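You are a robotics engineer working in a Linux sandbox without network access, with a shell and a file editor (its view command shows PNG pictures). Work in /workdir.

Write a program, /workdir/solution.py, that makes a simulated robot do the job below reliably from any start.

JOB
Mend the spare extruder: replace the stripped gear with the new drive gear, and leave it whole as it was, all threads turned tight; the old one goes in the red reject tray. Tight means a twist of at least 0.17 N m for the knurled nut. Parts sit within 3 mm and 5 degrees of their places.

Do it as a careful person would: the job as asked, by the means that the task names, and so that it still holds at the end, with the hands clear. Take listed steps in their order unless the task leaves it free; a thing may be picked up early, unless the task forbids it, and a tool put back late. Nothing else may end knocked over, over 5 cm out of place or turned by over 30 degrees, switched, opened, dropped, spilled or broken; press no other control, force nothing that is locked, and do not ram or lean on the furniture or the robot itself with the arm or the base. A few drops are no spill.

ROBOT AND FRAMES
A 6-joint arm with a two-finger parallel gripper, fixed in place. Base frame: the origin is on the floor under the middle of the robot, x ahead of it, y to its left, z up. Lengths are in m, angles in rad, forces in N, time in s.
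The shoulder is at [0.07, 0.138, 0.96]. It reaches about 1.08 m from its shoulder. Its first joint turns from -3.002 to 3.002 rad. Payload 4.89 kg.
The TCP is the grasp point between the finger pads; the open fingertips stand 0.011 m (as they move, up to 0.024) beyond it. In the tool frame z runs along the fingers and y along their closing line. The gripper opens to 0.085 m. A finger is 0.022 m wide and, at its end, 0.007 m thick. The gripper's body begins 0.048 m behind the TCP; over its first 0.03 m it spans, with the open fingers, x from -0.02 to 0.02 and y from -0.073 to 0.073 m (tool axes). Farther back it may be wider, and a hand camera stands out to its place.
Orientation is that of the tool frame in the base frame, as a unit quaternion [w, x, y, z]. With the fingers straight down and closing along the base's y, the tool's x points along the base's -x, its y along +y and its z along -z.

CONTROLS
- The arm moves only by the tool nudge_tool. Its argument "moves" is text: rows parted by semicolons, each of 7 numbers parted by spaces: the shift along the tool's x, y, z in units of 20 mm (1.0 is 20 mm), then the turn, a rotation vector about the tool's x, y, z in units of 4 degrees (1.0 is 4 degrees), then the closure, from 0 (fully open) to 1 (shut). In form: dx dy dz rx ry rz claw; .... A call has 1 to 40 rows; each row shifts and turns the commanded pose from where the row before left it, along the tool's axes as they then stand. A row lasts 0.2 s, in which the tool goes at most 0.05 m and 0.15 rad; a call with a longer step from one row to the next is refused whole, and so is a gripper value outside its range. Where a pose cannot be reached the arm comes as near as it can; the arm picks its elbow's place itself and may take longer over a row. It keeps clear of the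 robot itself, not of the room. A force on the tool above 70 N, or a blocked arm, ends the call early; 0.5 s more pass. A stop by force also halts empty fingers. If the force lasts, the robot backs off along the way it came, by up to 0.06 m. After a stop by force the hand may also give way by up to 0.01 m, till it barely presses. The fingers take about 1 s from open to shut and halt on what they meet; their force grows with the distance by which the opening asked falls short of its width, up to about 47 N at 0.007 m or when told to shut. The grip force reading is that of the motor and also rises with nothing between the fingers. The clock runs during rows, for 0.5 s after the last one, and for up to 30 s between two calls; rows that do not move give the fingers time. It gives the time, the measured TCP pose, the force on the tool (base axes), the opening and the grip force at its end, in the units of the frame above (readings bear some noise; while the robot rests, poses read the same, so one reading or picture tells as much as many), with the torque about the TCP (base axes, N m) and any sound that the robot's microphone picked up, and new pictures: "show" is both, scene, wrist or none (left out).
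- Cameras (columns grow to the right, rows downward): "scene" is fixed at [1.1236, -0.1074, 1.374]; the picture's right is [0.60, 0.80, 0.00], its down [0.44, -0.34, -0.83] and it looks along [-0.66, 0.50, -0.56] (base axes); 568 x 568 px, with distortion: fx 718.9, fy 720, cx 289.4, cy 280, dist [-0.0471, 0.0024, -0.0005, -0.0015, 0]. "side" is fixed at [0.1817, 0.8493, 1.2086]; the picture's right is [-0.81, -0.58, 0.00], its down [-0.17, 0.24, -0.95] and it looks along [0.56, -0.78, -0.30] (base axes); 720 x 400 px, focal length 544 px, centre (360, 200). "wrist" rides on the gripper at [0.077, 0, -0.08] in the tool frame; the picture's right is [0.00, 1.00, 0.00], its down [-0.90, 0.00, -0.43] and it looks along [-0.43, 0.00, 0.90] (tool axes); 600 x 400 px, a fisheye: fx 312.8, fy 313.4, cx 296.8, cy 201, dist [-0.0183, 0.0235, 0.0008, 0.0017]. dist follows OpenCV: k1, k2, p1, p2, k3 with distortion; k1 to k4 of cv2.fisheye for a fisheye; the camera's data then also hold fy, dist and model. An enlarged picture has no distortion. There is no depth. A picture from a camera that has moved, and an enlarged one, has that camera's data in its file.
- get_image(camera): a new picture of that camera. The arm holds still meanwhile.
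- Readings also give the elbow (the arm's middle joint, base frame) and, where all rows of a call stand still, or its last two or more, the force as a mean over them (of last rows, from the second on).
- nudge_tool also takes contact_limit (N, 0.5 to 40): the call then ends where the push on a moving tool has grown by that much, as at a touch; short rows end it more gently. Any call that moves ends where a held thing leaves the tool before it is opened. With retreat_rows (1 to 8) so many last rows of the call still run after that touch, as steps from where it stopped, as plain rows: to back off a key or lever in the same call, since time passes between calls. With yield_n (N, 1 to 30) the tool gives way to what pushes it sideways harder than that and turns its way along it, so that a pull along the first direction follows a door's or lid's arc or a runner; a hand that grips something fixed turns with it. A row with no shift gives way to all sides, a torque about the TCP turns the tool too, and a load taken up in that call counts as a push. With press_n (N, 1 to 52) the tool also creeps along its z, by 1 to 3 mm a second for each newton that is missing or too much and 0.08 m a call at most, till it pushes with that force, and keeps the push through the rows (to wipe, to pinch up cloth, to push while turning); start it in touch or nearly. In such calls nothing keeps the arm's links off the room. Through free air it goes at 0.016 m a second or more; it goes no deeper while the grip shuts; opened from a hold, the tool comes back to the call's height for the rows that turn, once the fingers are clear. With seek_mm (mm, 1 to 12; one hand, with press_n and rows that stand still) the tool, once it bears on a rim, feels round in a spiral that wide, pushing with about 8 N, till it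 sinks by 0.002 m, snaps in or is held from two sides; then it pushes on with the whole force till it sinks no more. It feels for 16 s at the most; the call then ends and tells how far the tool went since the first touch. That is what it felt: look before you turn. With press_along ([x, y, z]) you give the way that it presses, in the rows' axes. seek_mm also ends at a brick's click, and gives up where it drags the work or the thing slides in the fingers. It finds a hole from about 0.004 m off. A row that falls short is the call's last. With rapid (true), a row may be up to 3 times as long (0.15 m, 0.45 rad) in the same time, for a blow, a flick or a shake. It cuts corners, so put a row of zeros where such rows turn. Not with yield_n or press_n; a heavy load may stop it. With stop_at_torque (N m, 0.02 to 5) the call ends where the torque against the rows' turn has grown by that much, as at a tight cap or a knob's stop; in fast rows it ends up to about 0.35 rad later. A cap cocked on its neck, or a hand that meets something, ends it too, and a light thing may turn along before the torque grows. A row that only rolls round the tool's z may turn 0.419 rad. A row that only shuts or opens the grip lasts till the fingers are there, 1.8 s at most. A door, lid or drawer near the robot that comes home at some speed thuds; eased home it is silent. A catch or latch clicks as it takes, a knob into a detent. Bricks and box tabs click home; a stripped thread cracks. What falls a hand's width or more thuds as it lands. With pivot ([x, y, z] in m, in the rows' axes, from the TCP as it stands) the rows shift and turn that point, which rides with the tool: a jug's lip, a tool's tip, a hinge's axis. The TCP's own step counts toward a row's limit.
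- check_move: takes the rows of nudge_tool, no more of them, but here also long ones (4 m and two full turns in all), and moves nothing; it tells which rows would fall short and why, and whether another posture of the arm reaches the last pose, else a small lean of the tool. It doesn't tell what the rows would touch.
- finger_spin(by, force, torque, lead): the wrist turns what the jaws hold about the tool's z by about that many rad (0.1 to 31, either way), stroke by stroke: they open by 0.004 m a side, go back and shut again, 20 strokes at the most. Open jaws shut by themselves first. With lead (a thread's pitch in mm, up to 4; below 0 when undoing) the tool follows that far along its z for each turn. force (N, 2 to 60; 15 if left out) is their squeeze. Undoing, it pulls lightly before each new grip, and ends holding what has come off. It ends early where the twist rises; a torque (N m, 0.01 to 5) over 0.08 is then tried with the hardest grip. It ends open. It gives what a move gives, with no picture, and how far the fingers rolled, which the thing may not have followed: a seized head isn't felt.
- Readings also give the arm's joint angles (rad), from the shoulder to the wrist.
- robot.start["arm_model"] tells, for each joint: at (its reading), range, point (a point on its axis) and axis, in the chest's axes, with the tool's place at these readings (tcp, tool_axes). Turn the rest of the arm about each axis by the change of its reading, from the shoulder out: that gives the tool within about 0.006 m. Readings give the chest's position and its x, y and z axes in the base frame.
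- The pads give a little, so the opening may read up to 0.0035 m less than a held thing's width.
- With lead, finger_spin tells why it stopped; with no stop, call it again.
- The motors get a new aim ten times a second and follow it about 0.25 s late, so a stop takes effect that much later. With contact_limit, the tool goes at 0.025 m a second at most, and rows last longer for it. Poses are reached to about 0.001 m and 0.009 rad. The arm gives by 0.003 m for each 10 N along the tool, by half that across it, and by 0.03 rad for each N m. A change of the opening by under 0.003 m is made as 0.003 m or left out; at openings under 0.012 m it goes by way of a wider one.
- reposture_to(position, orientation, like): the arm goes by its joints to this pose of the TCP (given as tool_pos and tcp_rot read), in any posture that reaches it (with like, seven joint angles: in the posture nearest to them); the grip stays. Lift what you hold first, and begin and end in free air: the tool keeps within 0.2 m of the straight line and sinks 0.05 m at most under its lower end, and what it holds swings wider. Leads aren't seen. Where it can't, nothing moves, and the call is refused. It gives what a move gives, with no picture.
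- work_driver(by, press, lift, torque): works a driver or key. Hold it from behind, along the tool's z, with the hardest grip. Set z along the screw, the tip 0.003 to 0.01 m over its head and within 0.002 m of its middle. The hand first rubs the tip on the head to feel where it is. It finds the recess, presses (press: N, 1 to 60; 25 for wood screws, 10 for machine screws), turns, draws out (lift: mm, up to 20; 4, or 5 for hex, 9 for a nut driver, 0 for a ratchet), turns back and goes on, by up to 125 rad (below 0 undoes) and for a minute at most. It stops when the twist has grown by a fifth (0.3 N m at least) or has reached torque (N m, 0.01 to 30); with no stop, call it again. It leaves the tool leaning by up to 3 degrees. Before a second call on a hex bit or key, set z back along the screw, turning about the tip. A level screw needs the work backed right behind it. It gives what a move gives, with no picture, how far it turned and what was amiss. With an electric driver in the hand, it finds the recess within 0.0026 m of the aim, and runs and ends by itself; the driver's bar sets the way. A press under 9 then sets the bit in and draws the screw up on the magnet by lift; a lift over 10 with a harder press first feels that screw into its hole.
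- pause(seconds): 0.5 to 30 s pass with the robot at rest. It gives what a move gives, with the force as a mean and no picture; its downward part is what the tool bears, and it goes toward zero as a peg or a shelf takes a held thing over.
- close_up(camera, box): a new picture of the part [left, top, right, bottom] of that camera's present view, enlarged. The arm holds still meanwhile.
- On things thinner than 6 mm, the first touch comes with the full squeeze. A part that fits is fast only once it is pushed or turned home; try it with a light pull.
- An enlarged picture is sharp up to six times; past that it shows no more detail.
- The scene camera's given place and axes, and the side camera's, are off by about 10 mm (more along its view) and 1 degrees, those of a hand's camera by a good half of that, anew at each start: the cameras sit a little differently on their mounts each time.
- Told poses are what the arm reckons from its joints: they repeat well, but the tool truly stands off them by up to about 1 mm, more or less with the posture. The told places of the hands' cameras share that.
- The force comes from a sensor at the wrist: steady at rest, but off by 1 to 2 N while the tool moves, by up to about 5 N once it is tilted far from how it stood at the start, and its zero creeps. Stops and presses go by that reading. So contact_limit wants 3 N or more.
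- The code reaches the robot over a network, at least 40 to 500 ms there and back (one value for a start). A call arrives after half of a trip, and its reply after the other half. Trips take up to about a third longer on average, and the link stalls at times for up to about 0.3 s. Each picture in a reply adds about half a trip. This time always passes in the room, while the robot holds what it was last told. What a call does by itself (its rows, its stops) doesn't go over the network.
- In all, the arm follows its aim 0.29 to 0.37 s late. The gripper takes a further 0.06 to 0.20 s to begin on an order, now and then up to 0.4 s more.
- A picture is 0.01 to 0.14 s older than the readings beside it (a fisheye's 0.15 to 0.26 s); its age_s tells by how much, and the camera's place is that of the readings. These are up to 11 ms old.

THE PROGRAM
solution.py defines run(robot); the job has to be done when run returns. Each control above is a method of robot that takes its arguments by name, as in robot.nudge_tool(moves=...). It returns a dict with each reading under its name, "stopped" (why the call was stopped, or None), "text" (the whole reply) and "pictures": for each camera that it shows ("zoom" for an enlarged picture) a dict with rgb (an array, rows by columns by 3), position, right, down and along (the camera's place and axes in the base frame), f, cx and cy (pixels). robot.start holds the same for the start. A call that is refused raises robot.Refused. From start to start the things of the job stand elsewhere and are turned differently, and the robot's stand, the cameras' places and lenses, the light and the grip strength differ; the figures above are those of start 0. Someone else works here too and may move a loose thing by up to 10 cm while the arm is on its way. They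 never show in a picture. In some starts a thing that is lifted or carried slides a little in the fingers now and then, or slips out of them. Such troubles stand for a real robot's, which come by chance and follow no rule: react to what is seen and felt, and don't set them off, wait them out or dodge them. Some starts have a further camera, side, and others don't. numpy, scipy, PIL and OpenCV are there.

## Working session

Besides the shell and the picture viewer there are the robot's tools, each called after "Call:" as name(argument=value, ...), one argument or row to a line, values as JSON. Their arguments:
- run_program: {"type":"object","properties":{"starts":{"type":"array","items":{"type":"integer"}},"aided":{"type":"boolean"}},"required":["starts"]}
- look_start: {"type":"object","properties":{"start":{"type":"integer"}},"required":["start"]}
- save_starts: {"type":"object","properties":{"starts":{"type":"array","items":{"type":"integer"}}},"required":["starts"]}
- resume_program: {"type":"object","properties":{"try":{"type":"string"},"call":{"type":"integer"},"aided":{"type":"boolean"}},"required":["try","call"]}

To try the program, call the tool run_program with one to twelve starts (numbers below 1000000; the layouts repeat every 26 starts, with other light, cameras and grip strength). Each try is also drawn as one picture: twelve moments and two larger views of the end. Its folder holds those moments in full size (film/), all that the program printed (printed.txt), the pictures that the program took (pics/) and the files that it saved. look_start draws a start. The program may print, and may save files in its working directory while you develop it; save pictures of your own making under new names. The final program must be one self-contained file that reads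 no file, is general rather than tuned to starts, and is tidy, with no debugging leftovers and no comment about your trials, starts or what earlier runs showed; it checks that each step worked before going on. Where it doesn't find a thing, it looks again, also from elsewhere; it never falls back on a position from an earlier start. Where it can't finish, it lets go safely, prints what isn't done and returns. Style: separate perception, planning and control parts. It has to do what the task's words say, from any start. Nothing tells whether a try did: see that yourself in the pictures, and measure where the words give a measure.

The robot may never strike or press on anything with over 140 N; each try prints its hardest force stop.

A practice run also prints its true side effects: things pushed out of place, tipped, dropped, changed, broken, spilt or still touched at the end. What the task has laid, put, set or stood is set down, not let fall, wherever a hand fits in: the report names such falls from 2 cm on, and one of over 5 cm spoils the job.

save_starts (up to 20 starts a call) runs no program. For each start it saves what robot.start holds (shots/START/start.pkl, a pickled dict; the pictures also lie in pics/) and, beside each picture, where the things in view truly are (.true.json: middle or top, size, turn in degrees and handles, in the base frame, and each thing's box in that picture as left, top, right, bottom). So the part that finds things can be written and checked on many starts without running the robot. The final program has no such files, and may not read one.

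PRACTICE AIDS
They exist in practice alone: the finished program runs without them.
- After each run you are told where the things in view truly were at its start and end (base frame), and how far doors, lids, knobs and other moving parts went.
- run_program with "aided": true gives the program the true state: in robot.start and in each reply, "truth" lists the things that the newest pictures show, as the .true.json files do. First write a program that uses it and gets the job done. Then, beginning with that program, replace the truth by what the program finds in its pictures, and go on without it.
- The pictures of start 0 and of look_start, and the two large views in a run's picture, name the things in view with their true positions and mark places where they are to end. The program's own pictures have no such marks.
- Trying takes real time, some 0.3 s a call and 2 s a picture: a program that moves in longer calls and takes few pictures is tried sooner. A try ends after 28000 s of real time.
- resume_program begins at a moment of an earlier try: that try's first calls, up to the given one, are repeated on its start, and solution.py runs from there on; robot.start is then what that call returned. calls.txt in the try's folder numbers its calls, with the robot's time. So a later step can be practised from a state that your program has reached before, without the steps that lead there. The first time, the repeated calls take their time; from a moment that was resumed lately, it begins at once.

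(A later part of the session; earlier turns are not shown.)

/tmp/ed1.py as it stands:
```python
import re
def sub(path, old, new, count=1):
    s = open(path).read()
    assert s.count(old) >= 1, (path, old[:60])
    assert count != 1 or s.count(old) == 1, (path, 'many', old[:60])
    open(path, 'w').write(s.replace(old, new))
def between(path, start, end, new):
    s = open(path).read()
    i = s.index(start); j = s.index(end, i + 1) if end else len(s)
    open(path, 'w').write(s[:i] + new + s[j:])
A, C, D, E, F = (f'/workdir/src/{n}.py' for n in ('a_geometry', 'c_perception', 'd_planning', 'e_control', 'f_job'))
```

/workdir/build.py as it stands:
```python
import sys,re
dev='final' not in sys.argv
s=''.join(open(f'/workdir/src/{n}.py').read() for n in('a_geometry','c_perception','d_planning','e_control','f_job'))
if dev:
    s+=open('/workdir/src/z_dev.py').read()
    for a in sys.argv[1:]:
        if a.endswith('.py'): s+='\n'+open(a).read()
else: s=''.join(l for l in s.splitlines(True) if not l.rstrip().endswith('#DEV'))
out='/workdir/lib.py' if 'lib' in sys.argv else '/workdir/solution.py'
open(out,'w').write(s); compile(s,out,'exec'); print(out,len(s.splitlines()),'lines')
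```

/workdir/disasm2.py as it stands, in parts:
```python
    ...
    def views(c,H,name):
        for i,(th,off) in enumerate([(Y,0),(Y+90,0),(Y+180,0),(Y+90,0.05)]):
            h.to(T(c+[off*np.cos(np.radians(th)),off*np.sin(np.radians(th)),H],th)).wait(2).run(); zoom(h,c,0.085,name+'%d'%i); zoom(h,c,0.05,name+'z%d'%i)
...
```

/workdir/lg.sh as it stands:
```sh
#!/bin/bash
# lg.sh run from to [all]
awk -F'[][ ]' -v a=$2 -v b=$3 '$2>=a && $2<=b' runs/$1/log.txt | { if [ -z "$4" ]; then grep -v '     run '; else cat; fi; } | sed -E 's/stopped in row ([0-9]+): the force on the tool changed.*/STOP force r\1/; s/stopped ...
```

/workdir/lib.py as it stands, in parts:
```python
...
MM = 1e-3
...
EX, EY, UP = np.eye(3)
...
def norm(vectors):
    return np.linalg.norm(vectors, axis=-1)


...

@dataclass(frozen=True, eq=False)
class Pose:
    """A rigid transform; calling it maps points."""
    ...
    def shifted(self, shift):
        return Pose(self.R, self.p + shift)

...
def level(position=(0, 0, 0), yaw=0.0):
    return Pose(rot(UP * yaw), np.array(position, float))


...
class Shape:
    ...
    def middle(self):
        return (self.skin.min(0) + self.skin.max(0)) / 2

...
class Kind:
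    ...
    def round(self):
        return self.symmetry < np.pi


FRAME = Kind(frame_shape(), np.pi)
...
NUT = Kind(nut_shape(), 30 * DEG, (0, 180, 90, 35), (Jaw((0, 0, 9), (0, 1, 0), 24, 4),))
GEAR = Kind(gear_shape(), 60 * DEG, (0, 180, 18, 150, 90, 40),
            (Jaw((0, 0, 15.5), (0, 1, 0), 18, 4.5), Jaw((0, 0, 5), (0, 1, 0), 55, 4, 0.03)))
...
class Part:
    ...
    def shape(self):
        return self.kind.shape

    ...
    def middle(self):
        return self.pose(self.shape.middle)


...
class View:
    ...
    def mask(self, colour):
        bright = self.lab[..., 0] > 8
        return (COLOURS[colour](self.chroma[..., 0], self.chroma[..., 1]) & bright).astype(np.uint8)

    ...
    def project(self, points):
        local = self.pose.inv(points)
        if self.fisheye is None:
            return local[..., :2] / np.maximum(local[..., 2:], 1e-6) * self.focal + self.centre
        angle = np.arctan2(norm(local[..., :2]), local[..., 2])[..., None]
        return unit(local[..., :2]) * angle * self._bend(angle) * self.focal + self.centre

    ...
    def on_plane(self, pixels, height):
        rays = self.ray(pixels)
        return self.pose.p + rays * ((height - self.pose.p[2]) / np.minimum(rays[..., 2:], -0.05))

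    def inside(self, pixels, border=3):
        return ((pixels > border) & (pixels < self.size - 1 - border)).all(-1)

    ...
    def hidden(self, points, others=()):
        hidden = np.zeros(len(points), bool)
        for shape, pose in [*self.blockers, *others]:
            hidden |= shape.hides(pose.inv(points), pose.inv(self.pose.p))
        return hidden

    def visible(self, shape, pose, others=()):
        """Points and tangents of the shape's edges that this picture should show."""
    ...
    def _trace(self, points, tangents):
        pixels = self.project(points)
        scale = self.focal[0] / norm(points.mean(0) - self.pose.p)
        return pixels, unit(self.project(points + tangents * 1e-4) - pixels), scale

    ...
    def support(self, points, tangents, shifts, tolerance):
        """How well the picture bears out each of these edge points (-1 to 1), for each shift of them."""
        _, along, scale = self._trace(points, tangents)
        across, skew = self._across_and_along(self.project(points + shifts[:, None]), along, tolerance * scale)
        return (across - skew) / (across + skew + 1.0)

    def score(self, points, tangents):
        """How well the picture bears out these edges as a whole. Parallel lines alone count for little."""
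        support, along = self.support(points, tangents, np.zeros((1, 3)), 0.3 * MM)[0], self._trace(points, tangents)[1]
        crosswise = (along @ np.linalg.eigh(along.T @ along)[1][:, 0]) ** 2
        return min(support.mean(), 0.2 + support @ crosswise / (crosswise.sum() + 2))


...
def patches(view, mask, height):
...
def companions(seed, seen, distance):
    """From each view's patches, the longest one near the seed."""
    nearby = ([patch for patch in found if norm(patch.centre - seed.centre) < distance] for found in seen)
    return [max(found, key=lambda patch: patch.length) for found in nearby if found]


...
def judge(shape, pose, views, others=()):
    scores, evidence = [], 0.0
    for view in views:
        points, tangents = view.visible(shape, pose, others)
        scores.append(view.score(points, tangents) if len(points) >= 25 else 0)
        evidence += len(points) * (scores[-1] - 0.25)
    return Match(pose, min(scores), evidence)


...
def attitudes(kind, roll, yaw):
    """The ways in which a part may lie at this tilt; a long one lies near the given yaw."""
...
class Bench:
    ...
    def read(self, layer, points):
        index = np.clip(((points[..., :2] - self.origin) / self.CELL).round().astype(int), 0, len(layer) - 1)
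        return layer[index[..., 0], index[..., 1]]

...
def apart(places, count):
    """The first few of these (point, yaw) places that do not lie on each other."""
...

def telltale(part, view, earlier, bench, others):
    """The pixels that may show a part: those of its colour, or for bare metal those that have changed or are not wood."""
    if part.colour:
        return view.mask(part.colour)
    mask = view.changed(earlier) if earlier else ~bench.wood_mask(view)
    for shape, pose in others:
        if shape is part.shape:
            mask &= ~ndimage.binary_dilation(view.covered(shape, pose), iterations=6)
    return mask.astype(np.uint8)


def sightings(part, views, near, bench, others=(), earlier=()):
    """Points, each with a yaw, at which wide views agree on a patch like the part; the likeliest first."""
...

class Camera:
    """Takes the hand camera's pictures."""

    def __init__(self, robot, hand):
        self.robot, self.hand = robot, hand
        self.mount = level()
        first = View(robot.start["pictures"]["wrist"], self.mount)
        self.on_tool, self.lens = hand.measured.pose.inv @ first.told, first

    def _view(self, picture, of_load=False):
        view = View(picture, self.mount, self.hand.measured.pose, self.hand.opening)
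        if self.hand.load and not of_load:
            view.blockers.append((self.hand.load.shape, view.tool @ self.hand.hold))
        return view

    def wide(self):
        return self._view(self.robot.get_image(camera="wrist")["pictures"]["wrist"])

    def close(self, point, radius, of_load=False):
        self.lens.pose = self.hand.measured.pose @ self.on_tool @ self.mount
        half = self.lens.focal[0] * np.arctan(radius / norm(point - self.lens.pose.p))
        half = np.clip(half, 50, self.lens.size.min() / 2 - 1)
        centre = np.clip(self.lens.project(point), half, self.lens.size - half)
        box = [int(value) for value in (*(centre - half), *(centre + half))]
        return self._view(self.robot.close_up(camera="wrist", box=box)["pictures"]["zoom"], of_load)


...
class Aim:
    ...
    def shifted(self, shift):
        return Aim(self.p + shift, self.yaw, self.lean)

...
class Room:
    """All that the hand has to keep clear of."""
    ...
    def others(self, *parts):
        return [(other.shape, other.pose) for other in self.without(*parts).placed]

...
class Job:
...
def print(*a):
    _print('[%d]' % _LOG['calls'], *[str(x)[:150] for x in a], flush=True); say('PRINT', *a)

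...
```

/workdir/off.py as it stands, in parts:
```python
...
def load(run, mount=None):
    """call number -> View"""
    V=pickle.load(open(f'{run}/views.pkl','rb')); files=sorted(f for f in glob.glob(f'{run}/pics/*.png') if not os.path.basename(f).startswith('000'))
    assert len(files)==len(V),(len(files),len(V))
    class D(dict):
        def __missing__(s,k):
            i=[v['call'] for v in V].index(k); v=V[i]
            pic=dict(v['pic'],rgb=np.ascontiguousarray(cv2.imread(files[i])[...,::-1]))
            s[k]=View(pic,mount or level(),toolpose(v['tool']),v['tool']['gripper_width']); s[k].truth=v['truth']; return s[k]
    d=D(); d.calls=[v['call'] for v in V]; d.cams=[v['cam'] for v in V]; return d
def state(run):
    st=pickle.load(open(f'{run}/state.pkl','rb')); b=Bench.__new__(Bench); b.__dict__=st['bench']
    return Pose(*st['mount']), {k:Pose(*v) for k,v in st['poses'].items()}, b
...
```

```bash
cd /workdir && python3 - <<'E'
import cv2,numpy as np
L=[(130,132),(130,305),(130,469),(130,671),(130,810),(131,345),(131,418),(133,156),(133,256),(130,108),(130,279),(131,506)]
ims=[]
for s,n in L:
    i=cv2.imread(f'runs/041_start{s}/fit{n}.jpg'); h=i.shape[0]; c=i[h//4:3*h//4,h//4:3*h//4]
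    c=cv2.resize(c,(480,480),interpolation=cv2.INTER_CUBIC); cv2.putText(c,f'{s} {n}',(5,22),0,0.7,(0,0,255),2); ims.append(c)
cv2.imwrite('v/m.jpg',np.vstack([np.hstack(ims[k:k+4]) for k in (0,4,8)]))
E
sed -n 150,222p /tmp/o.txt
```

```text
   (1 wrong leads)
664 grasp first w 0.024 cost 0.91 lean 18
665 PRINT take off the first: the fingers met something at the first knurled nut 
679 find first [0.818 0.241 0.831] [0.813 0.2459 0.8307] tilt 89.6 0.44 ts [ 0.8 -0.2 1.3] tilt 90
   (4 wrong leads)
716 find first [0.819 0.242 0.826] [0.8129 0.246 0.8311] tilt 89.3 0.47 ts [ 0.9 -0.4 0.8] tilt 90
722 find first [0.816 0.237 0.846] [0.813 0.2458 0.8309] tilt 89.3 0.41 ts [ 0.8 -0.1 0.9] tilt 90
   (1 wrong leads)
755 find first [0.817 0.243 0.826] [0.813 0.2459 0.8311] tilt 89.6 0.45 ts [ 0.8 -0.2 0.8] tilt 90
760 find first [0.816 0.242 0.846] [0.8129 0.2461 0.8314] tilt 89.4 0.42 ts [ 0.9 -0.5 0.5] tilt 90
   (7 wrong leads)
823 find first [0.816 0.237 0.846] [0.8263 0.2339 0.8311] tilt 89.7 0.40 ts [-2.1 2.5 0.9] tilt 90
   (1 wrong leads)
854 find first [0.819 0.243 0.826] [0.8132 0.2459 0.8308] tilt 89.4 0.38 ts [ 0.7 -0.2 1.2] tilt 90
859 find first [0.816 0.245 0.846] [0.813 0.2459 0.8311] tilt 89.6 0.41 ts [ 0.8 -0.3 0.8] tilt 90
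   (6 wrong leads)
917 find first [0.818 0.242 0.826] [0.8133 0.2462 0.831 ] tilt 89.7 0.42 ts [ 0.4 -0.5 1. ] tilt 90
922 find first [0.816 0.237 0.846] [0.8263 0.2339 0.8314] tilt 89.6 0.41 ts [-2.1 2.5 0.6] tilt 90
   (1 wrong leads)
957 find first [0.818 0.242 0.826] [0.8128 0.246 0.8313] tilt 89.4 0.47 ts [ 1. -0.3 0.7] tilt 90
962 find first [0.816 0.237 0.846] [0.8129 0.2459 0.8312] tilt 89.4 0.42 ts [ 0.8 -0.3 0.7] tilt 90
   (1 wrong leads)
970 grasp first w 0.024 cost 0.85 lean 15
980 laid first height 0.5 
988 find first [0.805 0.27 0.829] [0.7998 0.2733 0.8197] tilt 3.5 0.70 ts [1. 0.1 0.3] tilt 0
1021 PRINT take off the second: injected at 0.35 
1044 find second [0.971 0.012 0.826] [0.9724 0.0113 0.8326] tilt 179.9 0.55 ts [ 0.5 -0.3 1.4] tilt 180
1048 grasp second w 0.024 cost 2.00 lean 10
1057 laid second height 0.6 
1067 find second [0.936 0.03 0.833] [0.9343 0.0179 0.8306] tilt 89.8 0.45 ts [0.6 0.1 1.4] tilt 90
1080 find second [0.938 0.025 0.829] [0.9344 0.018 0.8311] tilt 89.6 0.44 ts [ 0.7 -0. 0.9] tilt 90
   (2 wrong leads)
1096 PRINT take off the second: the hand met something on its way 
1112 find second [0.936 0.03 0.833] [0.9344 0.0179 0.8306] tilt 89.8 0.48 ts [0.6 0.1 1.3] tilt 90
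1128 find second [0.936 0.025 0.829] [0.934 0.0179 0.8313] tilt 89.2 0.43 ts [1.1 0.1 0.6] tilt 90
   (2 wrong leads)
1146 PRINT take off the second: the hand met something on its way 
1160 find second [0.936 0.03 0.833] [0.9347 0.0183 0.8318] tilt 90.2 0.50 ts [ 0.2 -0.3 0.3] tilt 90
1175 find second [0.936 0.025 0.829] [0.9344 0.018 0.8309] tilt 89.7 0.44 ts [0.6 0. 1.1] tilt 90
   (3 wrong leads)
1198 find second [0.933 0.025 0.836] [0.9344 0.018 0.8306] tilt 89.7 0.52 ts [ 0.6 -0. 1.4] tilt 90
1201 grasp second w 0.024 cost 0.60 lean 10
1211 laid second height -0.1 
1219 find second [0.935 0.03 0.828] [0.9357 0.0259 0.819 ] tilt 0.6 0.74 ts [ 0.2 -1. 1. ] tilt 0
1224 grasp first w 0.024 cost 0.00 lean 4
1230 PRINT carry the first: injected at 0.84 
1252 find first [0.846 0.213 0.923] [0.8478 0.2136 0.9143] tilt 3.6 0.59 ts [ 0.5 -0.5 0.7] tilt 0
1257 grasp first w 0.024 cost 0.00 lean 4
1270 laid first height 0.9 
1278 grasp second w 0.024 cost 0.00 lean 1
1284 PRINT carry the second: injected at 0.42 
1307 find second [0.881 0.06 0.826] [0.8811 0.0595 0.8327] tilt 178.2 0.54 ts [ 0.7 -0.3 1.3] tilt 180
1312 grasp second w 0.024 cost 1.85 lean 58
1316 PRINT carry the second: no way to put the second knurled nut down 
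1323 laid second height -0.0 
1331 find second [0.936 0.03 0.83 ] [0.9471 0.0297 0.8308] tilt 89.6 0.31 ts [-3.1 -0.7 1.1] tilt 90
   (7 wrong leads)
1408 find second [0.936 0.031 0.826] [0.929 0.0297 0.8306] tilt 88.8 0.45 ts [ 1. -0.8 1.3] tilt 90
   (6 wrong leads)
1469 PRINT carry the second: the hand met something on its way 
   (4 wrong leads)
1514 PRINT carry the second: the hand met something on its way 
   (4 wrong leads)
1558 PRINT carry the second: the hand met something on its way 
1573 find second [0.936 0.03 0.831] [0.9288 0.0297 0.8302] tilt 89.7 0.47 ts [ 1.2 -0.8 1.7] tilt 90
   (11 wrong leads)
1682 find second [0.941 0.03 0.826] [0.9468 0.0301 0.8311] tilt 90.1 0.34 ts [-2.8 -1. 0.9] tilt 90
   (2 wrong leads)
1698 PRINT carry the second: the hand met something on its way 
1712 find second [0.936 0.03 0.83 ] [0.9288 0.0296 0.8311] tilt 90.0 0.48 ts [ 1.2 -0.7 0.9] tilt 90
   (3 wrong leads)
1744 PRINT carry the second: the hand met something on its way 
1748 PRINT Not done: carry the second; arm; carry the first knurled nut; arm; carry the second knurled nut 
```

View /workdir/v/m.jpg

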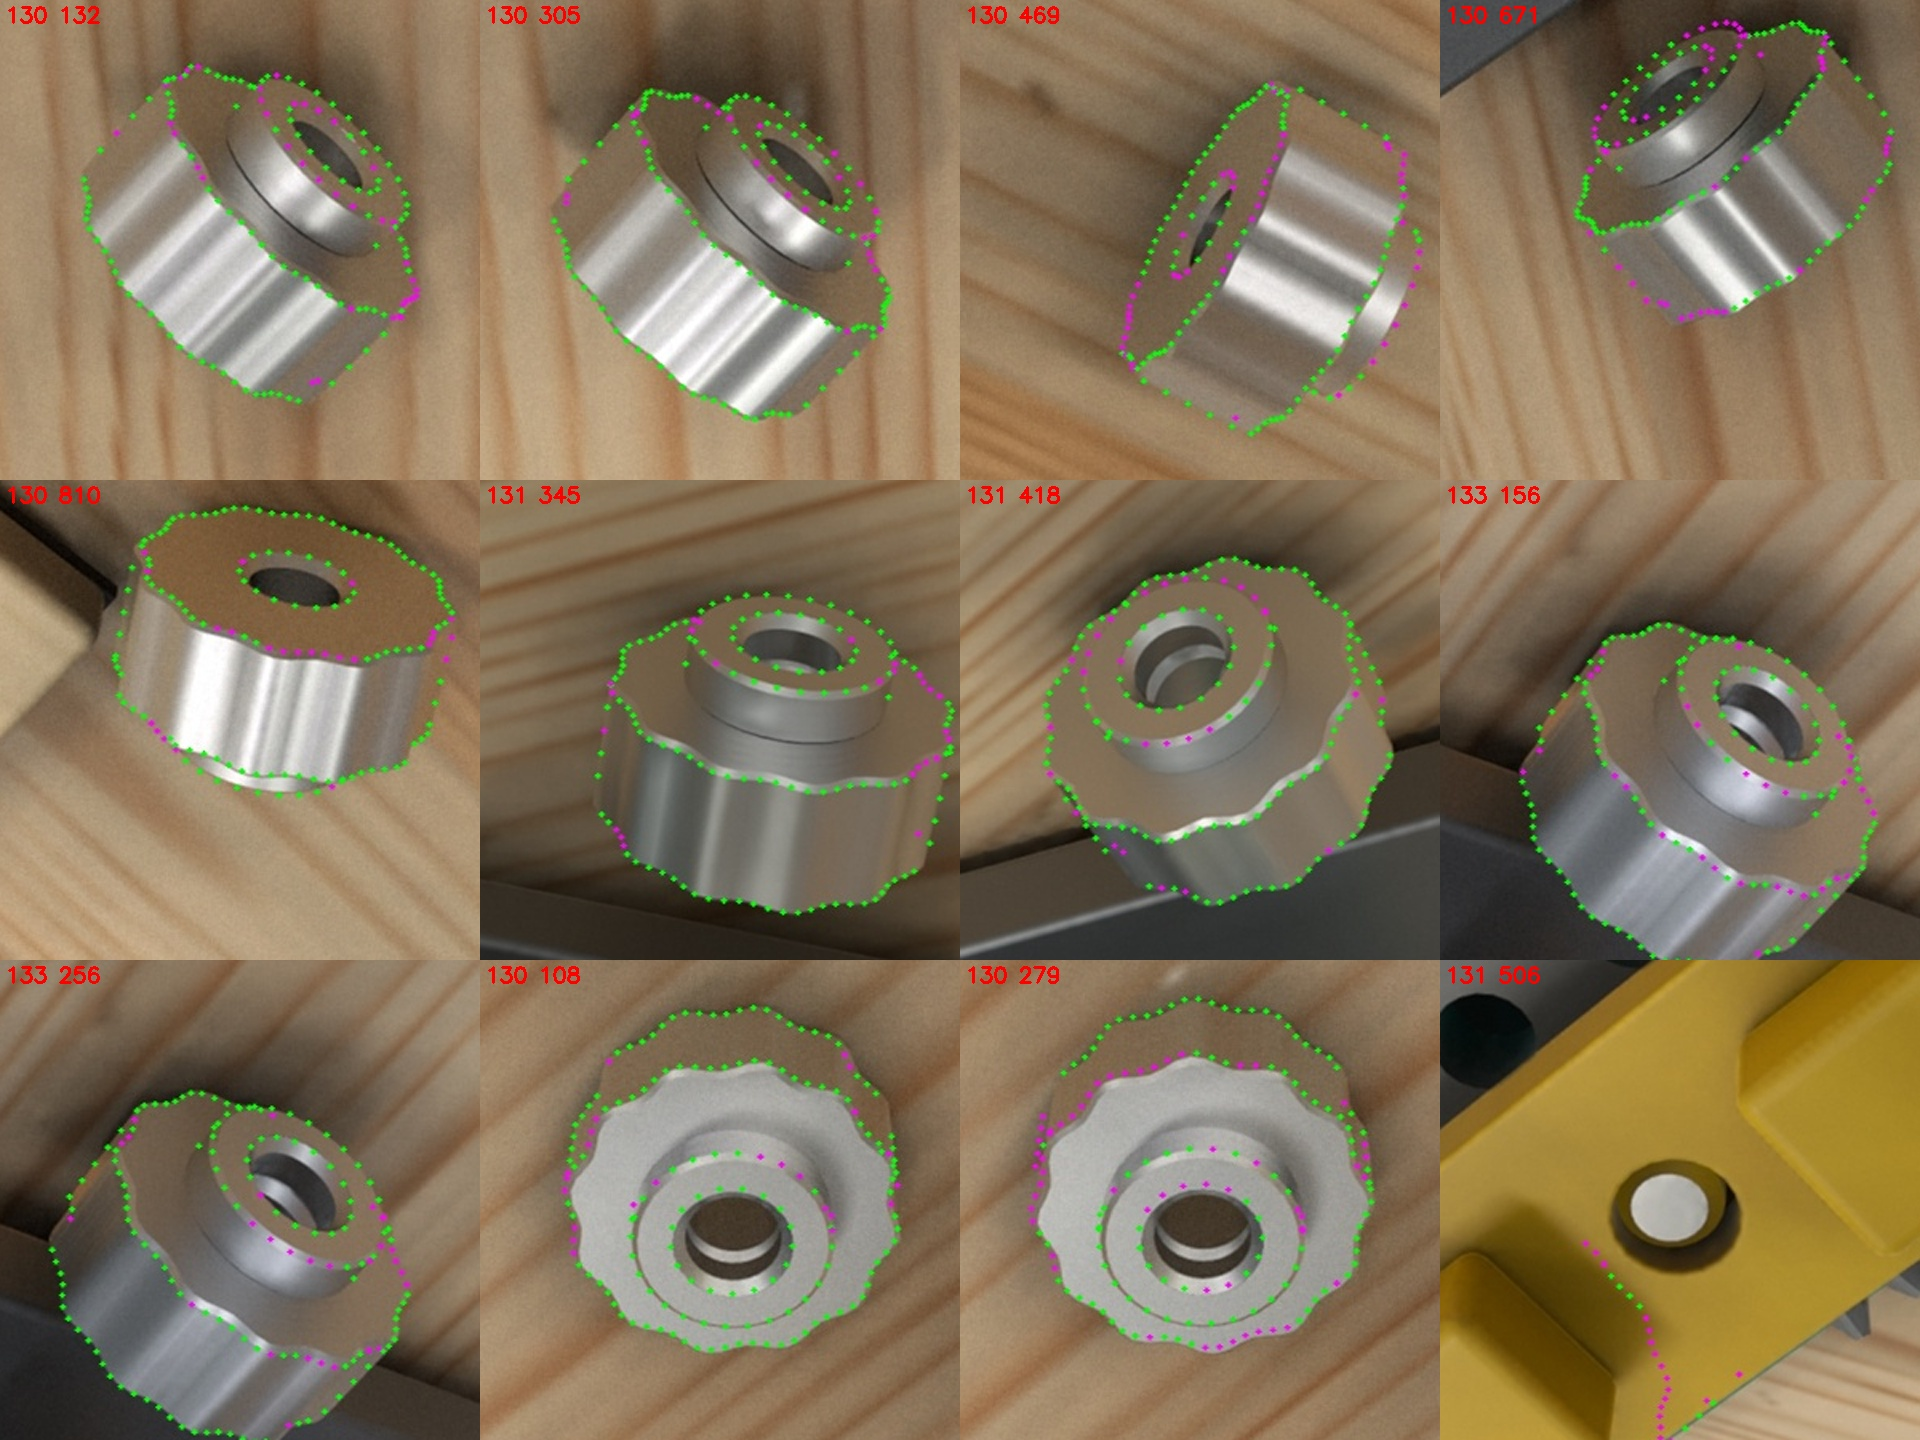

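```bash
cd /workdir && ./lg.sh 041_start133 1092 1096 all | grep -v roll; echo; ./lg.sh 041_start133 1465 1469 all| grep -v roll; echo; ./lg.sh 041_start130 848 852 all| grep -v roll; echo; ./lg.sh 041_start131 395 398 all| grep -v roll; echo;  ./lg.sh 041_start131 511 521 all| grep -v roll; echo; ./lg.sh 041_start130 330 362 | grep -v roll; cat runs/041_start13*/log.txt runs/036*/log.txt | python3 -c "
import sys,re
import numpy as np
cur=[];T=[];F=[]
for l in sys.stdin:
    m=re.search(r'roll (\d+) tilt (\d+) (-?[\d.]+) (-?\d+)',l)
    if m: cur.append((float(m.group(4)),float(m.group(3)),int(m.group(2)))); continue
    s=re.search(r'  find .*nut.* (-?\d\.\d\d) true-seen \[(.*?)\] tilt (\d+)',l)
    if s and cur:
        e=np.linalg.norm(np.array(s.group(2).split(),float)); b=max(cur)
        (T if e<2.3 else F).append((b[1],b[0],b[2],round(e)))
    if '  find ' in l: cur=[]
T=np.array(T);F=np.array(F)
side=T[(T[:,2]>60)&(T[:,2]<120)]
print('side',len(side),np.percentile(side[:,0],[0,5,25,50]),np.percentile(side[:,1],[0,5,25,50]))
print('false',len(F)); print(F[np.argsort(-F[:,0])][:16])
"
```

```text
[1092 2112.8] run 6 {'cl': 6.0} 2112.8 [0.886, 0.1136, 0.8944] e [ 0.2 1. -0.2] yaw -126.9 F [0.3, 1.0, 0.8] Tz -0.08 w 0.0851 0.1 
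[1093 2114.2] run 3 2114.2 [0.8858, 0.1119, 0.894] e [ 0. -0.7 -0.6] yaw -126.9 F [-0.1, 0.4, 1.1] Tz -0.09 w 0.0851 0.0 
[1095 2118.3] run 13 2118.3 [0.8854, 0.1128, 0.925] e [-0.4 0.2 0.4] yaw -66.7 F [0.0, 0.5, 0.4] Tz -0.09 w 0.0851 0.0 
[1096 2119.8] run 9 {'cl': 6.0} 2119.8 [0.8863, 0.1131, 0.9182] e [ 0.5 0.5 23.6] yaw -66.6 F [-0.8, -0.2, 1.7] Tz -0.09 w 0.0851 0.3 STOP force r4
[1096 2119.8] PRINT While trying to take off the second nut: the hand met something on its way 

[1465 2759.4] run 9 {'cl': 6.0} 2759.4 [0.8869, 0.1124, 0.8941] e [ 0.9 0.1 -0.5] yaw -126.8 F [-0.2, 0.1, -0.9] Tz -0.08 w 0.0851 0.1 
[1466 2760.8] run 3 2760.8 [0.8862, 0.112, 0.8952] e [ 0.2 -0.3 0.6] yaw -126.8 F [0.4, 0.2, -0.3] Tz -0.09 w 0.0851 0.1 
[1468 2766.2] run 17 2766.2 [0.886, 0.1123, 0.9244] e [ 0. 0. -0.2] yaw -47.0 F [0.3, 1.0, 0.2] Tz -0.08 w 0.0851 0.0 
[1469 2767.7] run 9 {'cl': 6.0} 2767.7 [0.8865, 0.1124, 0.9174] e [ 0.5 0.1 22.8] yaw -47.0 F [0.3, 0.4, 2.3] Tz -0.1 w 0.0851 0.7 STOP force r4
[1469 2767.7] PRINT While trying to carry the second nut: the hand met something on its way 

[848 1902.4] run 6 {'cl': 6.0} 1902.4 [0.8056, 0.2464, 0.9213] e [-0.2 -0.6 -0.5] yaw 64.2 F [-1.0, -0.5, 0.8] Tz 0.0 w 0.0848 0.0 
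[849 1904.1] run 3 1904.1 [0.8059, 0.2476, 0.9214] e [ 0.1 0.6 -0.4] yaw 63.8 F [-0.4, -0.3, 1.0] Tz -0.01 w 0.0848 0.1 
[850 1904.1] find second nut [0.806 0.247 0.866] [0.7937 0.25 0.8474] tilt 0.0 0.00 true-seen [ 120.2 -144. -27.4] tilt 0 yaw -10.0
[851 1910.4] run 15 1910.4 [0.7314, 0.2511, 0.9124] e [-0.2 -0.2 0.6] yaw -16.3 F [0.2, -0.4, 0.8] Tz 0.0 w 0.0848 0.1 
[852 1912.9] run 9 {'cl': 6.0} 1912.9 [0.7318, 0.2511, 0.8888] e [ 0.2 -0.2 7. ] yaw -16.2 F [-0.5, -1.1, 2.5] Tz 0.01 w 0.0848 0.3 STOP force r8
[852 1912.9] PRINT While trying to carry the second nut: the hand met something on its way 

[395 829.1] find first nut [0.684 0.267 0.867] [0.6957 0.2601 0.872 ] tilt 95.5 0.11 true-seen [ -6.6 2.4 -39.4] tilt 90 yaw -71.0
[396 833.4] run 1 833.4 [0.6833, 0.2672, 0.9216] e [-0.4 0.4 -0.4] yaw 4.2 F [0.8, 0.0, -0.9] Tz 0.0 w 0.0343 0.0 
[397 836.2] run 9 836.2 [0.673, 0.2542, 0.8848] e [-0.7 -0.9 0.2] yaw 17.9 F [1.0, -0.3, -1.7] Tz -0.01 w 0.0343 0.0 
[398 838.3] run 9 {'cl': 6.0} 838.3 [0.6931, 0.2616, 0.8817] e [-8.2 -4.1 1.9] yaw 19.0 F [0.6, -0.3, -1.8] Tz -0.03 w 0.0343 0.1 STOP force r7
[398 838.3] PRINT While trying to carry the first nut: the hand met something on its way 

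[511 1050.9] confirm first nut [-0.1 -0. 0. ] 0.44 true-seen [-0.4 -0.5 -0.4] tilt 90 yaw -71.0
[511 1050.9] grasp first nut w 0.024 cost 1.09 lean 15 yaw 19 
[512 1053.7] run 8 {'cl': 8} 1053.7 [0.6934, 0.2568, 0.853] e [ 0. -0.5 0.9] yaw 19.3 F [0.2, -0.2, -1.0] Tz 0.01 w 0.0335 0.0 
[513 1055.5] run 2 1055.5 [0.6934, 0.2568, 0.8531] e [ 0. -0.5 1. ] yaw 19.6 F [0.2, 0.0, -1.4] Tz 0.01 w 0.0242 43.2 
[514 1057.4] run 5 {'cl': 12} 1057.4 [0.6934, 0.2565, 0.8688] e [ 0. -0.8 0.7] yaw 19.6 F [0.5, -0.5, -2.8] Tz 0.0 w 0.0242 42.4 
[515 1057.4] in hand: firm [-0.08 0.5 0.02] 0.50 slid [-0.09 0.48 0.02] tip 0.4 0.51 
[515 1057.4] hold first nut 0.50 true-seen [-0.4 -0.4 -0.2] tilt 90 yaw -71.0
[516 1062.8] run 20 1062.8 [0.7283, 0.2267, 0.9478] e [-0.1 -0.1 0.1] yaw 67.5 F [-2.0, 1.0, -4.1] Tz -0.29 w 0.0242 42.9 
[517 1065.1] run 6 {'cl': 6.0} 1065.1 [0.7367, 0.2196, 0.943] e [-0.2 -0.1 0.4] yaw 78.9 F [-2.4, 1.1, -4.8] Tz -0.36 w 0.0242 42.6 
[518 1066.5] run 3 1066.5 [0.7374, 0.2205, 0.9417] e [ 0.5 0.8 -0.9] yaw 79.6 F [-2.6, 1.1, -4.6] Tz -0.38 w 0.0242 42.6 
[519 1066.5] confirm extruder [-0. 1.6 0. ] 0.46 true-seen [-0.1 -4.8 0.3] tilt 0 yaw 15.0
[520 1067.9] run 10 1067.9 [0.738, 0.2211, 0.9436] e [-50. -29.1 -48.8] yaw 80.1 F [-1.9, 0.9, -5.1] Tz -0.3 w 0.0242 43.0 
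[521 1068.9] run 6 {'cl': 6.0} 1068.9 [0.7387, 0.2208, 0.9436] e [-59.5 -35.4 -58.9] yaw 80.1 F [-1.7, 1.3, -4.5] Tz -0.29 w 0.0242 42.8 
[521 1068.9] PRINT While trying to carry the first nut: the arm did not get where it was sent 

[330 801.5] confirm first nut [-0.4 1.9 0. ] 0.64 true-seen [ 0.3 -2. 0.7] tilt 90 yaw -180.0
[330 801.5] grasp first nut w 0.024 cost 0.22 lean 40 yaw 90 
[334 808.7] in hand: firm [-0.1 0.05 0. ] 0.63 slid [ 2.33 0.09 -2.67] tip 0.0 0.70 
[334 808.7] hold first nut 0.63 true-seen [-0.3 -2.2 0.6] tilt 90 yaw -180.0
[338 817.1] confirm extruder [-2.3 1.8 0. ] 0.00 true-seen [-1.4 -0.9 0.5] tilt 0 yaw -109.0
[344 828.1] find extruder [0.774 0.254 0.868] [0.7735 0.2544 0.8194] tilt 0.0 0.64 true-seen [-3.5 0.6 0.5] tilt 0 yaw -109.0
[347 835.0] confirm extruder [-1.8 1.1 0. ] 0.00 true-seen [-1.6 -0.5 0.5] tilt 0 yaw -109.0
[353 845.9] find extruder [0.773 0.254 0.868] [0.7733 0.2543 0.8194] tilt 0.0 0.64 true-seen [-3.3 0.7 0.5] tilt 0 yaw -109.0
[357 854.5] confirm extruder [-1.4 1.9 0. ] 0.00 true-seen [-1.9 -1.2 0.5] tilt 0 yaw -109.0
[362 863.8] find extruder [0.773 0.254 0.868] [0.7735 0.2542 0.8194] tilt 0.0 0.64 true-seen [-3.5 0.8 0.5] tilt 0 yaw -109.0
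[362 863.8] PRINT While trying to carry the first nut: the extruder does not stay where it is seen 
side 60 [0.     0.     0.3975 0.43  ] [33.  34.  46.  56.5]
false 249
[[  0.54  46.    54.    47.  ]
 [  0.46  47.    43.    63.  ]
 [  0.41  49.    90.     3.  ]
 [  0.4   43.    90.     3.  ]
 [  0.4   49.    90.     3.  ]
 [  0.38  41.    90.     4.  ]
 [  0.36   8.    34.   125.  ]
 [  0.34  33.    90.     3.  ]
 [  0.33  37.    89.     3.  ]
 [  0.33  16.    97.   132.  ]
 [  0.31  23.    90.     3.  ]
 [  0.31  17.    90.     4.  ]
 [  0.31  25.    95.   134.  ]
 [  0.3   13.    79.   112.  ]
 [  0.3   13.    81.   106.  ]
 [  0.29   5.    15.   218.  ]]
```

```bash
cd /workdir && cat > t19.py <<'E'
# collect search episodes (two far close-ups, and look-arounds) with the true nut place
from off import *
import re
eps=[]
for s in (130,131,132,133):
    run=f'runs/041_start{s}'; mount,poses,b=state(run); V=load(run,mount); raw=pickle.load(open(f'{run}/views.pkl','rb'))
    log=open(f'{run}/log.txt').read().splitlines()
    cs=list(zip(V.calls,V.cams)); seen=set()
    for i in range(6,len(cs)-3):
        if [k for _,k in cs[i:i+4]]==['zoom','wrist','zoom','wrist']:
            c=cs[i][0]
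            nxt=[l for l in log if int(l[1:].split()[0])>c and re.search('  find .*nut',l)]
            if not nxt: continue
            which='first' if 'first' in nxt[0] else 'second'
            good=[l for l in nxt if which in l and np.linalg.norm(np.array(re.search(r'true-seen \[(.*?)\]',l).group(1).split(),float))<5]
            nuts=[t for r in raw[i:i+4] for t in r['truth'] if t['name']=='knurled nut']
            if good:
                p=np.array(re.findall(r'\[([^\]]*)\]',good[0])[2].split(),float)
                t=min(nuts,key=lambda t:norm(np.array(t['centre'])-p))
            else: t=min(nuts,key=lambda t:t['centre'][2])
            key=tuple(np.round(t['centre'],2))
            other=[u for u in nuts if norm(np.array(u['centre'])-t['centre'])>0.02]
            la=None
            for j in range(i+4,len(cs)-5):
                if [k for _,k in cs[j:j+4]]==['zoom','wrist','zoom','wrist']: break
                if all(k=='wrist' for _,k in cs[j:j+6]): la=[c for c,_ in cs[j:j+6]]; break
            if (key,la is None) in seen: continue
            seen.add((key,la is None))
            eps.append(dict(run=run,close=[cs[i][0],cs[i+2][0]],wide=[cs[i+1][0],cs[i+3][0]],around=la,true=t,other=other[0] if other else None))
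            print(s,c,which,t['centre'],t.get('tilt'),la)
pickle.dump(eps,open('/tmp/eps.pkl','wb'))
E
python3 t19.py
```

```text
130 98 first [0.861, 0.152, 0.827] 180 None
130 136 first [0.895, 0.081, 0.832] 90 None
130 218 second [0.794, 0.31, 0.922] 0 None
130 270 first [0.882, 0.13, 0.827] 180 None
130 309 first [0.916, 0.11, 0.832] 90 None
130 434 second [0.801, 0.406, 0.827] 180 None
130 473 second [0.811, 0.414, 0.832] 90 [525, 529, 531, 535, 538, 542]
130 633 first [0.818, 0.165, 0.832] 90 [680, 684, 687, 691, 695, 699]
130 774 second [0.777, 0.484, 0.832] 90 [825, 829, 831, 835, 838, 842]
131 100 first [0.706, 0.278, 0.837] 0 None
131 174 second [0.85, 0.199, 0.827] 0 None
131 207 first [0.671, 0.319, 0.827] 0 None
131 262 second [0.91, 0.327, 0.827] 0 None
131 318 first [0.683, 0.259, 0.832] 90 [361, 365, 368, 372, 376, 380]
131 587 second [0.855, 0.272, 0.922] 0 None
132 98 first [0.696, 0.276, 0.832] 90 [148, 152, 154, 158, 162, 166]
133 59 first [0.848, 0.213, 0.916] 0 None
133 119 first [0.819, 0.241, 0.832] 90 [169, 173, 175, 179, 183, 186]
133 318 first [0.819, 0.241, 0.832] 90 None
133 1033 second [0.973, 0.011, 0.827] 180 None
133 1071 second [0.935, 0.025, 0.832] 90 None
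133 1296 second [0.882, 0.059, 0.827] 180 None
133 1335 second [0.937, 0.029, 0.832] 90 [1384, 1388, 1390, 1394, 1398, 1402]
133 1441 second [0.937, 0.029, 0.832] 90 None
```

```bash
cd /workdir && cat > t20.py <<'E'
from off import *
lib.Hand=lambda r:type('H',(),{'load':None})(); lib.Camera=lambda *a:None
eps=pickle.load(open('/tmp/eps.pkl','rb'))
def setup(e):
    mount,poses,b=state(e['run']); V=load(e['run'],mount)
    job=Job(None); job.room=room=Room(b,job.parts)
    for p in job.parts:
        if 'nut' not in p.name: p.pose=poses.get(p.name)
    if e['other']: job.nuts[1].pose=level(np.array(e['other']['centre'])-UP*0.007)
    return job,room,V
def scan2(kind, views, floor, others, tol=1.5, every=3, n=50, cross=False):
    centre, best, middles = floor.mean(0), np.full(len(floor), -np.inf), floor.copy()
    for attitude in (pose for roll in kind.rolls for pose in attitudes(kind, roll, 0)[::1 + (every-1) * (roll % 180 > 0)]):
        pose = attitude.shifted(centre - attitude(kind.shape.middle) * [1, 1, 0] - UP * attitude(kind.shape.skin)[:, 2].min())
        total = np.zeros(len(floor))
        for view in views:
            points, tangents = view.visible(kind.shape, pose)
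            if len(points):
                few = np.linspace(0, len(points) - 1, n).astype(int)
                s=view.support(points[few], tangents[few], floor - centre, tol * MM)
                if cross:
                    along=view._trace(points[few], tangents[few])[1]
                    w=(along @ np.linalg.eigh(along.T @ along)[1]) ** 2
                    total+=(s@w/w.sum(0)).min(1)
                else: total += s.mean(1)
        better = total > best
        best[better], middles[better] = total[better], floor[better] + pose(kind.shape.middle) - centre
    for shape, pose in others:
        best[(norm(middles - pose(shape.middle)) < 0.012) & (shape is kind.shape)] = -np.inf
    return best,middles
def rank(best,middles,t):
    L=apart(((p,0.0) for p in middles[np.argsort(-best)[:6000]]),30)
    r=[i for i,(p,_) in enumerate(L) if np.abs(p-t).max()<0.014]
    return r[0] if r else 99
if __name__=='__main__':
  for e in eps:
    job,room,V=setup(e); t=np.array(e['true']['centre']); views=[V[c] for c in e['close']]
    v=views[0]; near=v.on_plane(v.size/2.0,room.bench.z)
    floor=room.floor(near,0.13,2.5*MM); others=room.others(job.nuts[0]); out=[]
    for kw in (dict(),dict(cross=True),dict(cross=True,tol=0.9,every=1)):
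        t0=time.time(); out.append((rank(*scan2(NUT,views,floor,others,**kw),t),round(time.time()-t0)))
    print(e['run'][-3:],e['close'][0],e['true']['tilt'],'dist %.0f'%(norm((near-t)[:2])/MM),out,flush=True)
E
timeout 560 python3 t20.py
```

```text
130 98 180 dist 80 [(99, 3), (99, 3), (99, 8)]
130 136 90 dist 15 [(17, 3), (99, 3), (99, 9)]
130 218 0 dist 26 [(28, 3), (4, 3), (13, 10)]
130 270 180 dist 81 [(99, 3), (99, 3), (99, 10)]
130 309 90 dist 16 [(3, 3), (8, 3), (10, 9)]
130 434 180 dist 49 [(99, 3), (99, 3), (99, 8)]
130 473 90 dist 55 [(7, 3), (10, 3), (11, 8)]
130 633 90 dist 54 [(99, 3), (99, 3), (99, 8)]
130 774 90 dist 163 [(99, 3), (99, 3), (99, 8)]
131 100 0 dist 45 [(0, 3), (0, 3), (0, 9)]
131 174 0 dist 17 [(0, 3), (0, 3), (0, 8)]
131 207 0 dist 10 [(0, 3), (0, 3), (0, 8)]
131 262 0 dist 81 [(0, 3), (0, 3), (0, 9)]
131 318 90 dist 43 [(1, 3), (0, 3), (0, 8)]
131 587 0 dist 16 [(0, 3), (0, 3), (0, 9)]
132 98 90 dist 29 [(16, 3), (0, 3), (0, 9)]
133 59 0 dist 133 [(99, 3), (5, 3), (3, 9)]
133 119 90 dist 52 [(99, 3), (24, 3), (24, 9)]
133 318 90 dist 19 [(99, 4), (0, 4), (1, 10)]
133 1033 180 dist 95 [(9, 3), (99, 3), (12, 9)]
133 1071 90 dist 24 [(22, 3), (10, 3), (11, 9)]
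133 1296 180 dist 47 [(99, 3), (99, 3), (99, 8)]
133 1335 90 dist 19 [(18, 3), (99, 3), (99, 8)]
133 1441 90 dist 19 [(28, 3), (7, 3), (7, 9)]
```

```bash
cd /workdir && sed -i "s|files=sorted(f for f in glob.glob(f'{run}/pics/\*.png') if not os.path.basename(f).startswith('000'))|files=sorted((f for f in glob.glob(f'{run}/pics/*.png') if not os.path.basename(f).startswith('000')),key=lambda f:int(os.path.basename(f).split('_')[0]))|" off.py && grep -c "key=lambda f" off.py && timeout 560 python3 t20.py
```

```text
1
130 98 180 dist 80 [(0, 3), (0, 3), (0, 8)]
130 136 90 dist 15 [(0, 3), (0, 3), (0, 9)]
130 218 0 dist 26 [(0, 3), (0, 3), (0, 9)]
130 270 180 dist 81 [(0, 3), (0, 3), (0, 8)]
130 309 90 dist 16 [(0, 3), (0, 3), (0, 8)]
130 434 180 dist 43 [(0, 3), (0, 3), (0, 8)]
130 473 90 dist 11 [(1, 3), (0, 3), (0, 8)]
130 633 90 dist 54 [(15, 3), (0, 3), (0, 8)]
130 774 90 dist 163 [(99, 3), (99, 3), (99, 7)]
131 100 0 dist 45 [(0, 3), (0, 3), (0, 7)]
131 174 0 dist 17 [(0, 3), (0, 3), (0, 8)]
131 207 0 dist 10 [(0, 3), (0, 3), (0, 8)]
131 262 0 dist 81 [(0, 3), (0, 3), (0, 8)]
131 318 90 dist 43 [(1, 3), (0, 3), (0, 8)]
131 587 0 dist 16 [(0, 3), (0, 3), (0, 7)]
132 98 90 dist 29 [(16, 3), (0, 3), (0, 7)]
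133 59 0 dist 133 [(99, 3), (5, 3), (3, 7)]
133 119 90 dist 8 [(20, 3), (0, 3), (3, 7)]
133 318 90 dist 19 [(17, 3), (0, 3), (1, 8)]
133 1033 180 dist 95 [(0, 3), (0, 3), (0, 8)]
133 1071 90 dist 24 [(0, 3), (0, 3), (0, 8)]
133 1296 180 dist 47 [(0, 3), (0, 3), (0, 8)]
133 1335 90 dist 19 [(2, 3), (0, 3), (0, 8)]
133 1441 90 dist 19 [(1, 3), (0, 3), (0, 8)]
```

```bash
cd /workdir && python3 - <<'E'
exec(open('/tmp/ed1.py').read())
between(C,"    def score(self, points, tangents):","@dataclass\nclass Patch",'''    def scores(self, points, tangents, shifts, tolerance, leeway=0.0):
        """How well the picture bears out these edges as a whole, for each shift. Parallel lines alone count for little."""
        support, along = self.support(points, tangents, shifts, tolerance), self._trace(points, tangents)[1]
        crosswise = (along @ np.linalg.eigh(along.T @ along)[1][:, 0]) ** 2
        return np.minimum(support.mean(1), leeway + support @ crosswise / (crosswise.sum() + 2))


''')
sub(C,"scores.append(view.score(points, tangents) if len(points) >= 25 else 0)","scores.append(view.scores(points, tangents, np.zeros((1, 3)), 0.3 * MM, 0.2)[0] if len(points) >= 25 else 0)")
between(C,"def telltale(","class Camera:",'''def sightings(part, views, near, bench):
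    """Points, each with a yaw, at which wide views agree on a patch of the part's colour; the likeliest first."""
    size = 0.144 if part.kind is FRAME else np.ptp(part.shape.skin[:, 0])
    lowest = bench.z + (0.057 if part.kind is FRAME else part.shape.middle[2])
    masks = [view.mask(part.colour) for view in views]
    options = []
    for rise in np.arange(0, 0.1, 0.01) if part.kind.jaws else [0]:
        seen = [[patch for patch in patches(view, mask, lowest + rise) if 0.5 * size < patch.length < 1.7 * size
                 and bench.read(bench.extent, patch.centre)] for view, mask in zip(views, masks)]
        for seed in itertools.chain(*seen):
            group = companions(seed, seen, 0.04)
            centre = np.average([patch.centre for patch in group], 0, [patch.length ** 6 for patch in group])
            cost = (0.5 * norm((centre - near)[:2]) + 0.3 * rise + 3 * abs(seed.length - size) + 0.15 / len(group)
                    + 6 * np.mean([norm(patch.centre - centre) for patch in group]))
            options.append((cost, (centre, seed.yaw)))
    return apart((place for _, place in sorted(options, key=lambda entry: entry[0])), 3)


def likeliest(points, merits, others, count):
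    """The few points of most merit, each with a yaw, that are not where one of the other small parts is."""
    for shape, pose in others:
        if shape in (NUT.shape, GEAR.shape):
            merits = np.where(norm(points - pose(shape.middle)) < 0.8 * shape.radius, -np.inf, merits)
    return apart(((point, 0.0) for point in points[np.argsort(-merits)]), count)


def scan(kind, views, floor, others):
    """Points over the floor points at which the views show the edges of a round part."""
    centre, best, middles = floor.mean(0), np.full(len(floor), -np.inf), floor.copy()
    for attitude in (pose for roll in kind.rolls for pose in attitudes(kind, roll, 0)[::1 + 2 * (roll % 180 > 0)]):
        pose = attitude.shifted(centre - attitude(kind.shape.middle) * [1, 1, 0] - UP * attitude(kind.shape.skin)[:, 2].min())
        total = np.zeros(len(floor))
        for view in views:
            points, tangents = view.visible(kind.shape, pose)
            if len(points):
                few = np.linspace(0, len(points) - 1, 50).astype(int)
                total += view.scores(points[few], tangents[few], floor - centre, 1.5 * MM)
        better = total > best
        best[better], middles[better] = total[better], floor[better] + pose(kind.shape.middle) - centre
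    return likeliest(middles, best, others, 3)


def newcomers(kind, views, earlier, floor, others):
    """Points over the floor points at which the views differ from earlier ones by a spot of a round part's size."""
    middles, votes = floor + UP * 0.01, []
    for view, before in zip(views, earlier):
        changed = view.changed(before).astype(np.float32)
        radius = view.focal[0] * kind.shape.radius / (view.pose.p[2] - floor[:, 2].min())
        spots = ndimage.gaussian_filter(changed, 0.5 * radius) - ndimage.gaussian_filter(changed, 1.5 * radius)
        pixels = view.project(middles)
        shown = view.inside(pixels) & ~view.hidden(middles, others)
        votes.append(np.where(shown, ndimage.map_coordinates(spots, pixels.T[::-1], order=1), np.nan))
    return likeliest(middles, np.nansum(votes, 0) / (np.isfinite(votes).sum(0) + 1), others, 5)


''')
E
python3 build.py lib; cat > t21.py <<'E'
from t20 import *
for e in eps:
    job,room,V=setup(e); t=np.array(e['true']['centre']); views=[V[c] for c in e['close']]
    v=views[0]; near=v.on_plane(v.size/2.0,room.bench.z); others=room.others(job.nuts[0])
    L=scan(NUT,views,room.floor(near,0.13,2.5*MM),others); s=[int(norm(p-t)/MM) for p,_ in L]
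    if e['around']:
        t0=time.time(); floor=room.floor(job.frame.pose.p,0.45,4*MM); floor=floor[room.bench.read(room.bench.extent,floor)]; t1=time.time()
        early=[V[c] for c in V.calls[:6]]
        L=newcomers(NUT,[V[c] for c in e['around']],early,floor,others)
        s+=['|',[np.round((p-t)/MM).astype(int).tolist() for p,_ in L],round(t1-t0,1),round(time.time()-t1,1)]
    print(e['run'][-3:],e['close'][0],e['true']['tilt'],s,flush=True)
E
timeout 560 python3 t21.py
```

```text
/workdir/lib.py 2237 lines
130 98 180 [1, 148, 157]
130 136 90 [5, 109, 126]
130 218 0 [6, 40, 95]
130 270 180 [2, 165, 99]
130 309 90 [6, 101, 77]
130 434 180 [3, 81, 132]
130 473 90 [4, 129, 103, '|', [[-58, -216, 86], [-18, -104, 86], [-2, -8, -3], [94, -296, -3], [-2, 12, -3]], 0.4, 1.5]
130 633 90 [7, 111, 126, '|', [[-1, 1, -3], [-25, 145, 86], [-65, 33, 86], [-25, 241, -3], [-5, 237, -3]], 0.4, 1.5]
130 774 90 [191, 88, 215, '|', [[0, -2, -3], [16, -174, 86], [-24, -286, 86], [128, -370, -3], [-12, -18, 6]], 0.4, 1.5]
131 100 0 [2, 89, 46]
131 174 0 [1, 90, 117]
131 207 0 [0, 129, 115]
131 262 0 [4, 119, 81]
131 318 90 [6, 102, 161, '|', [[7, 1, -2], [167, 13, 87], [55, -23, 87], [167, -111, 13], [183, -107, -2]], 0.4, 1.5]
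131 587 0 [2, 94, 40]
132 98 90 [3, 131, 119, '|', [[2, 1, -3], [102, -39, 86], [-14, -11, -3], [126, -35, 54], [6, 21, -3]], 0.4, 1.4]
133 59 0 [226, 135, 91]
133 119 90 [5, 91, 89, '|', [[2, 2, -3], [30, -34, 86], [98, 34, 8], [14, 94, -3], [26, 78, -3]], 0.4, 1.4]
133 318 90 [3, 91, 88]
133 1033 180 [2, 151, 156]
133 1071 90 [4, 103, 121]
133 1296 180 [1, 112, 139]
133 1335 90 [5, 98, 117, '|', [[-20, 94, 86], [-144, 242, -3], [0, 2, -3], [-88, 178, 86], [-144, 226, 12]], 0.4, 1.5]
133 1441 90 [6, 116, 100]
```

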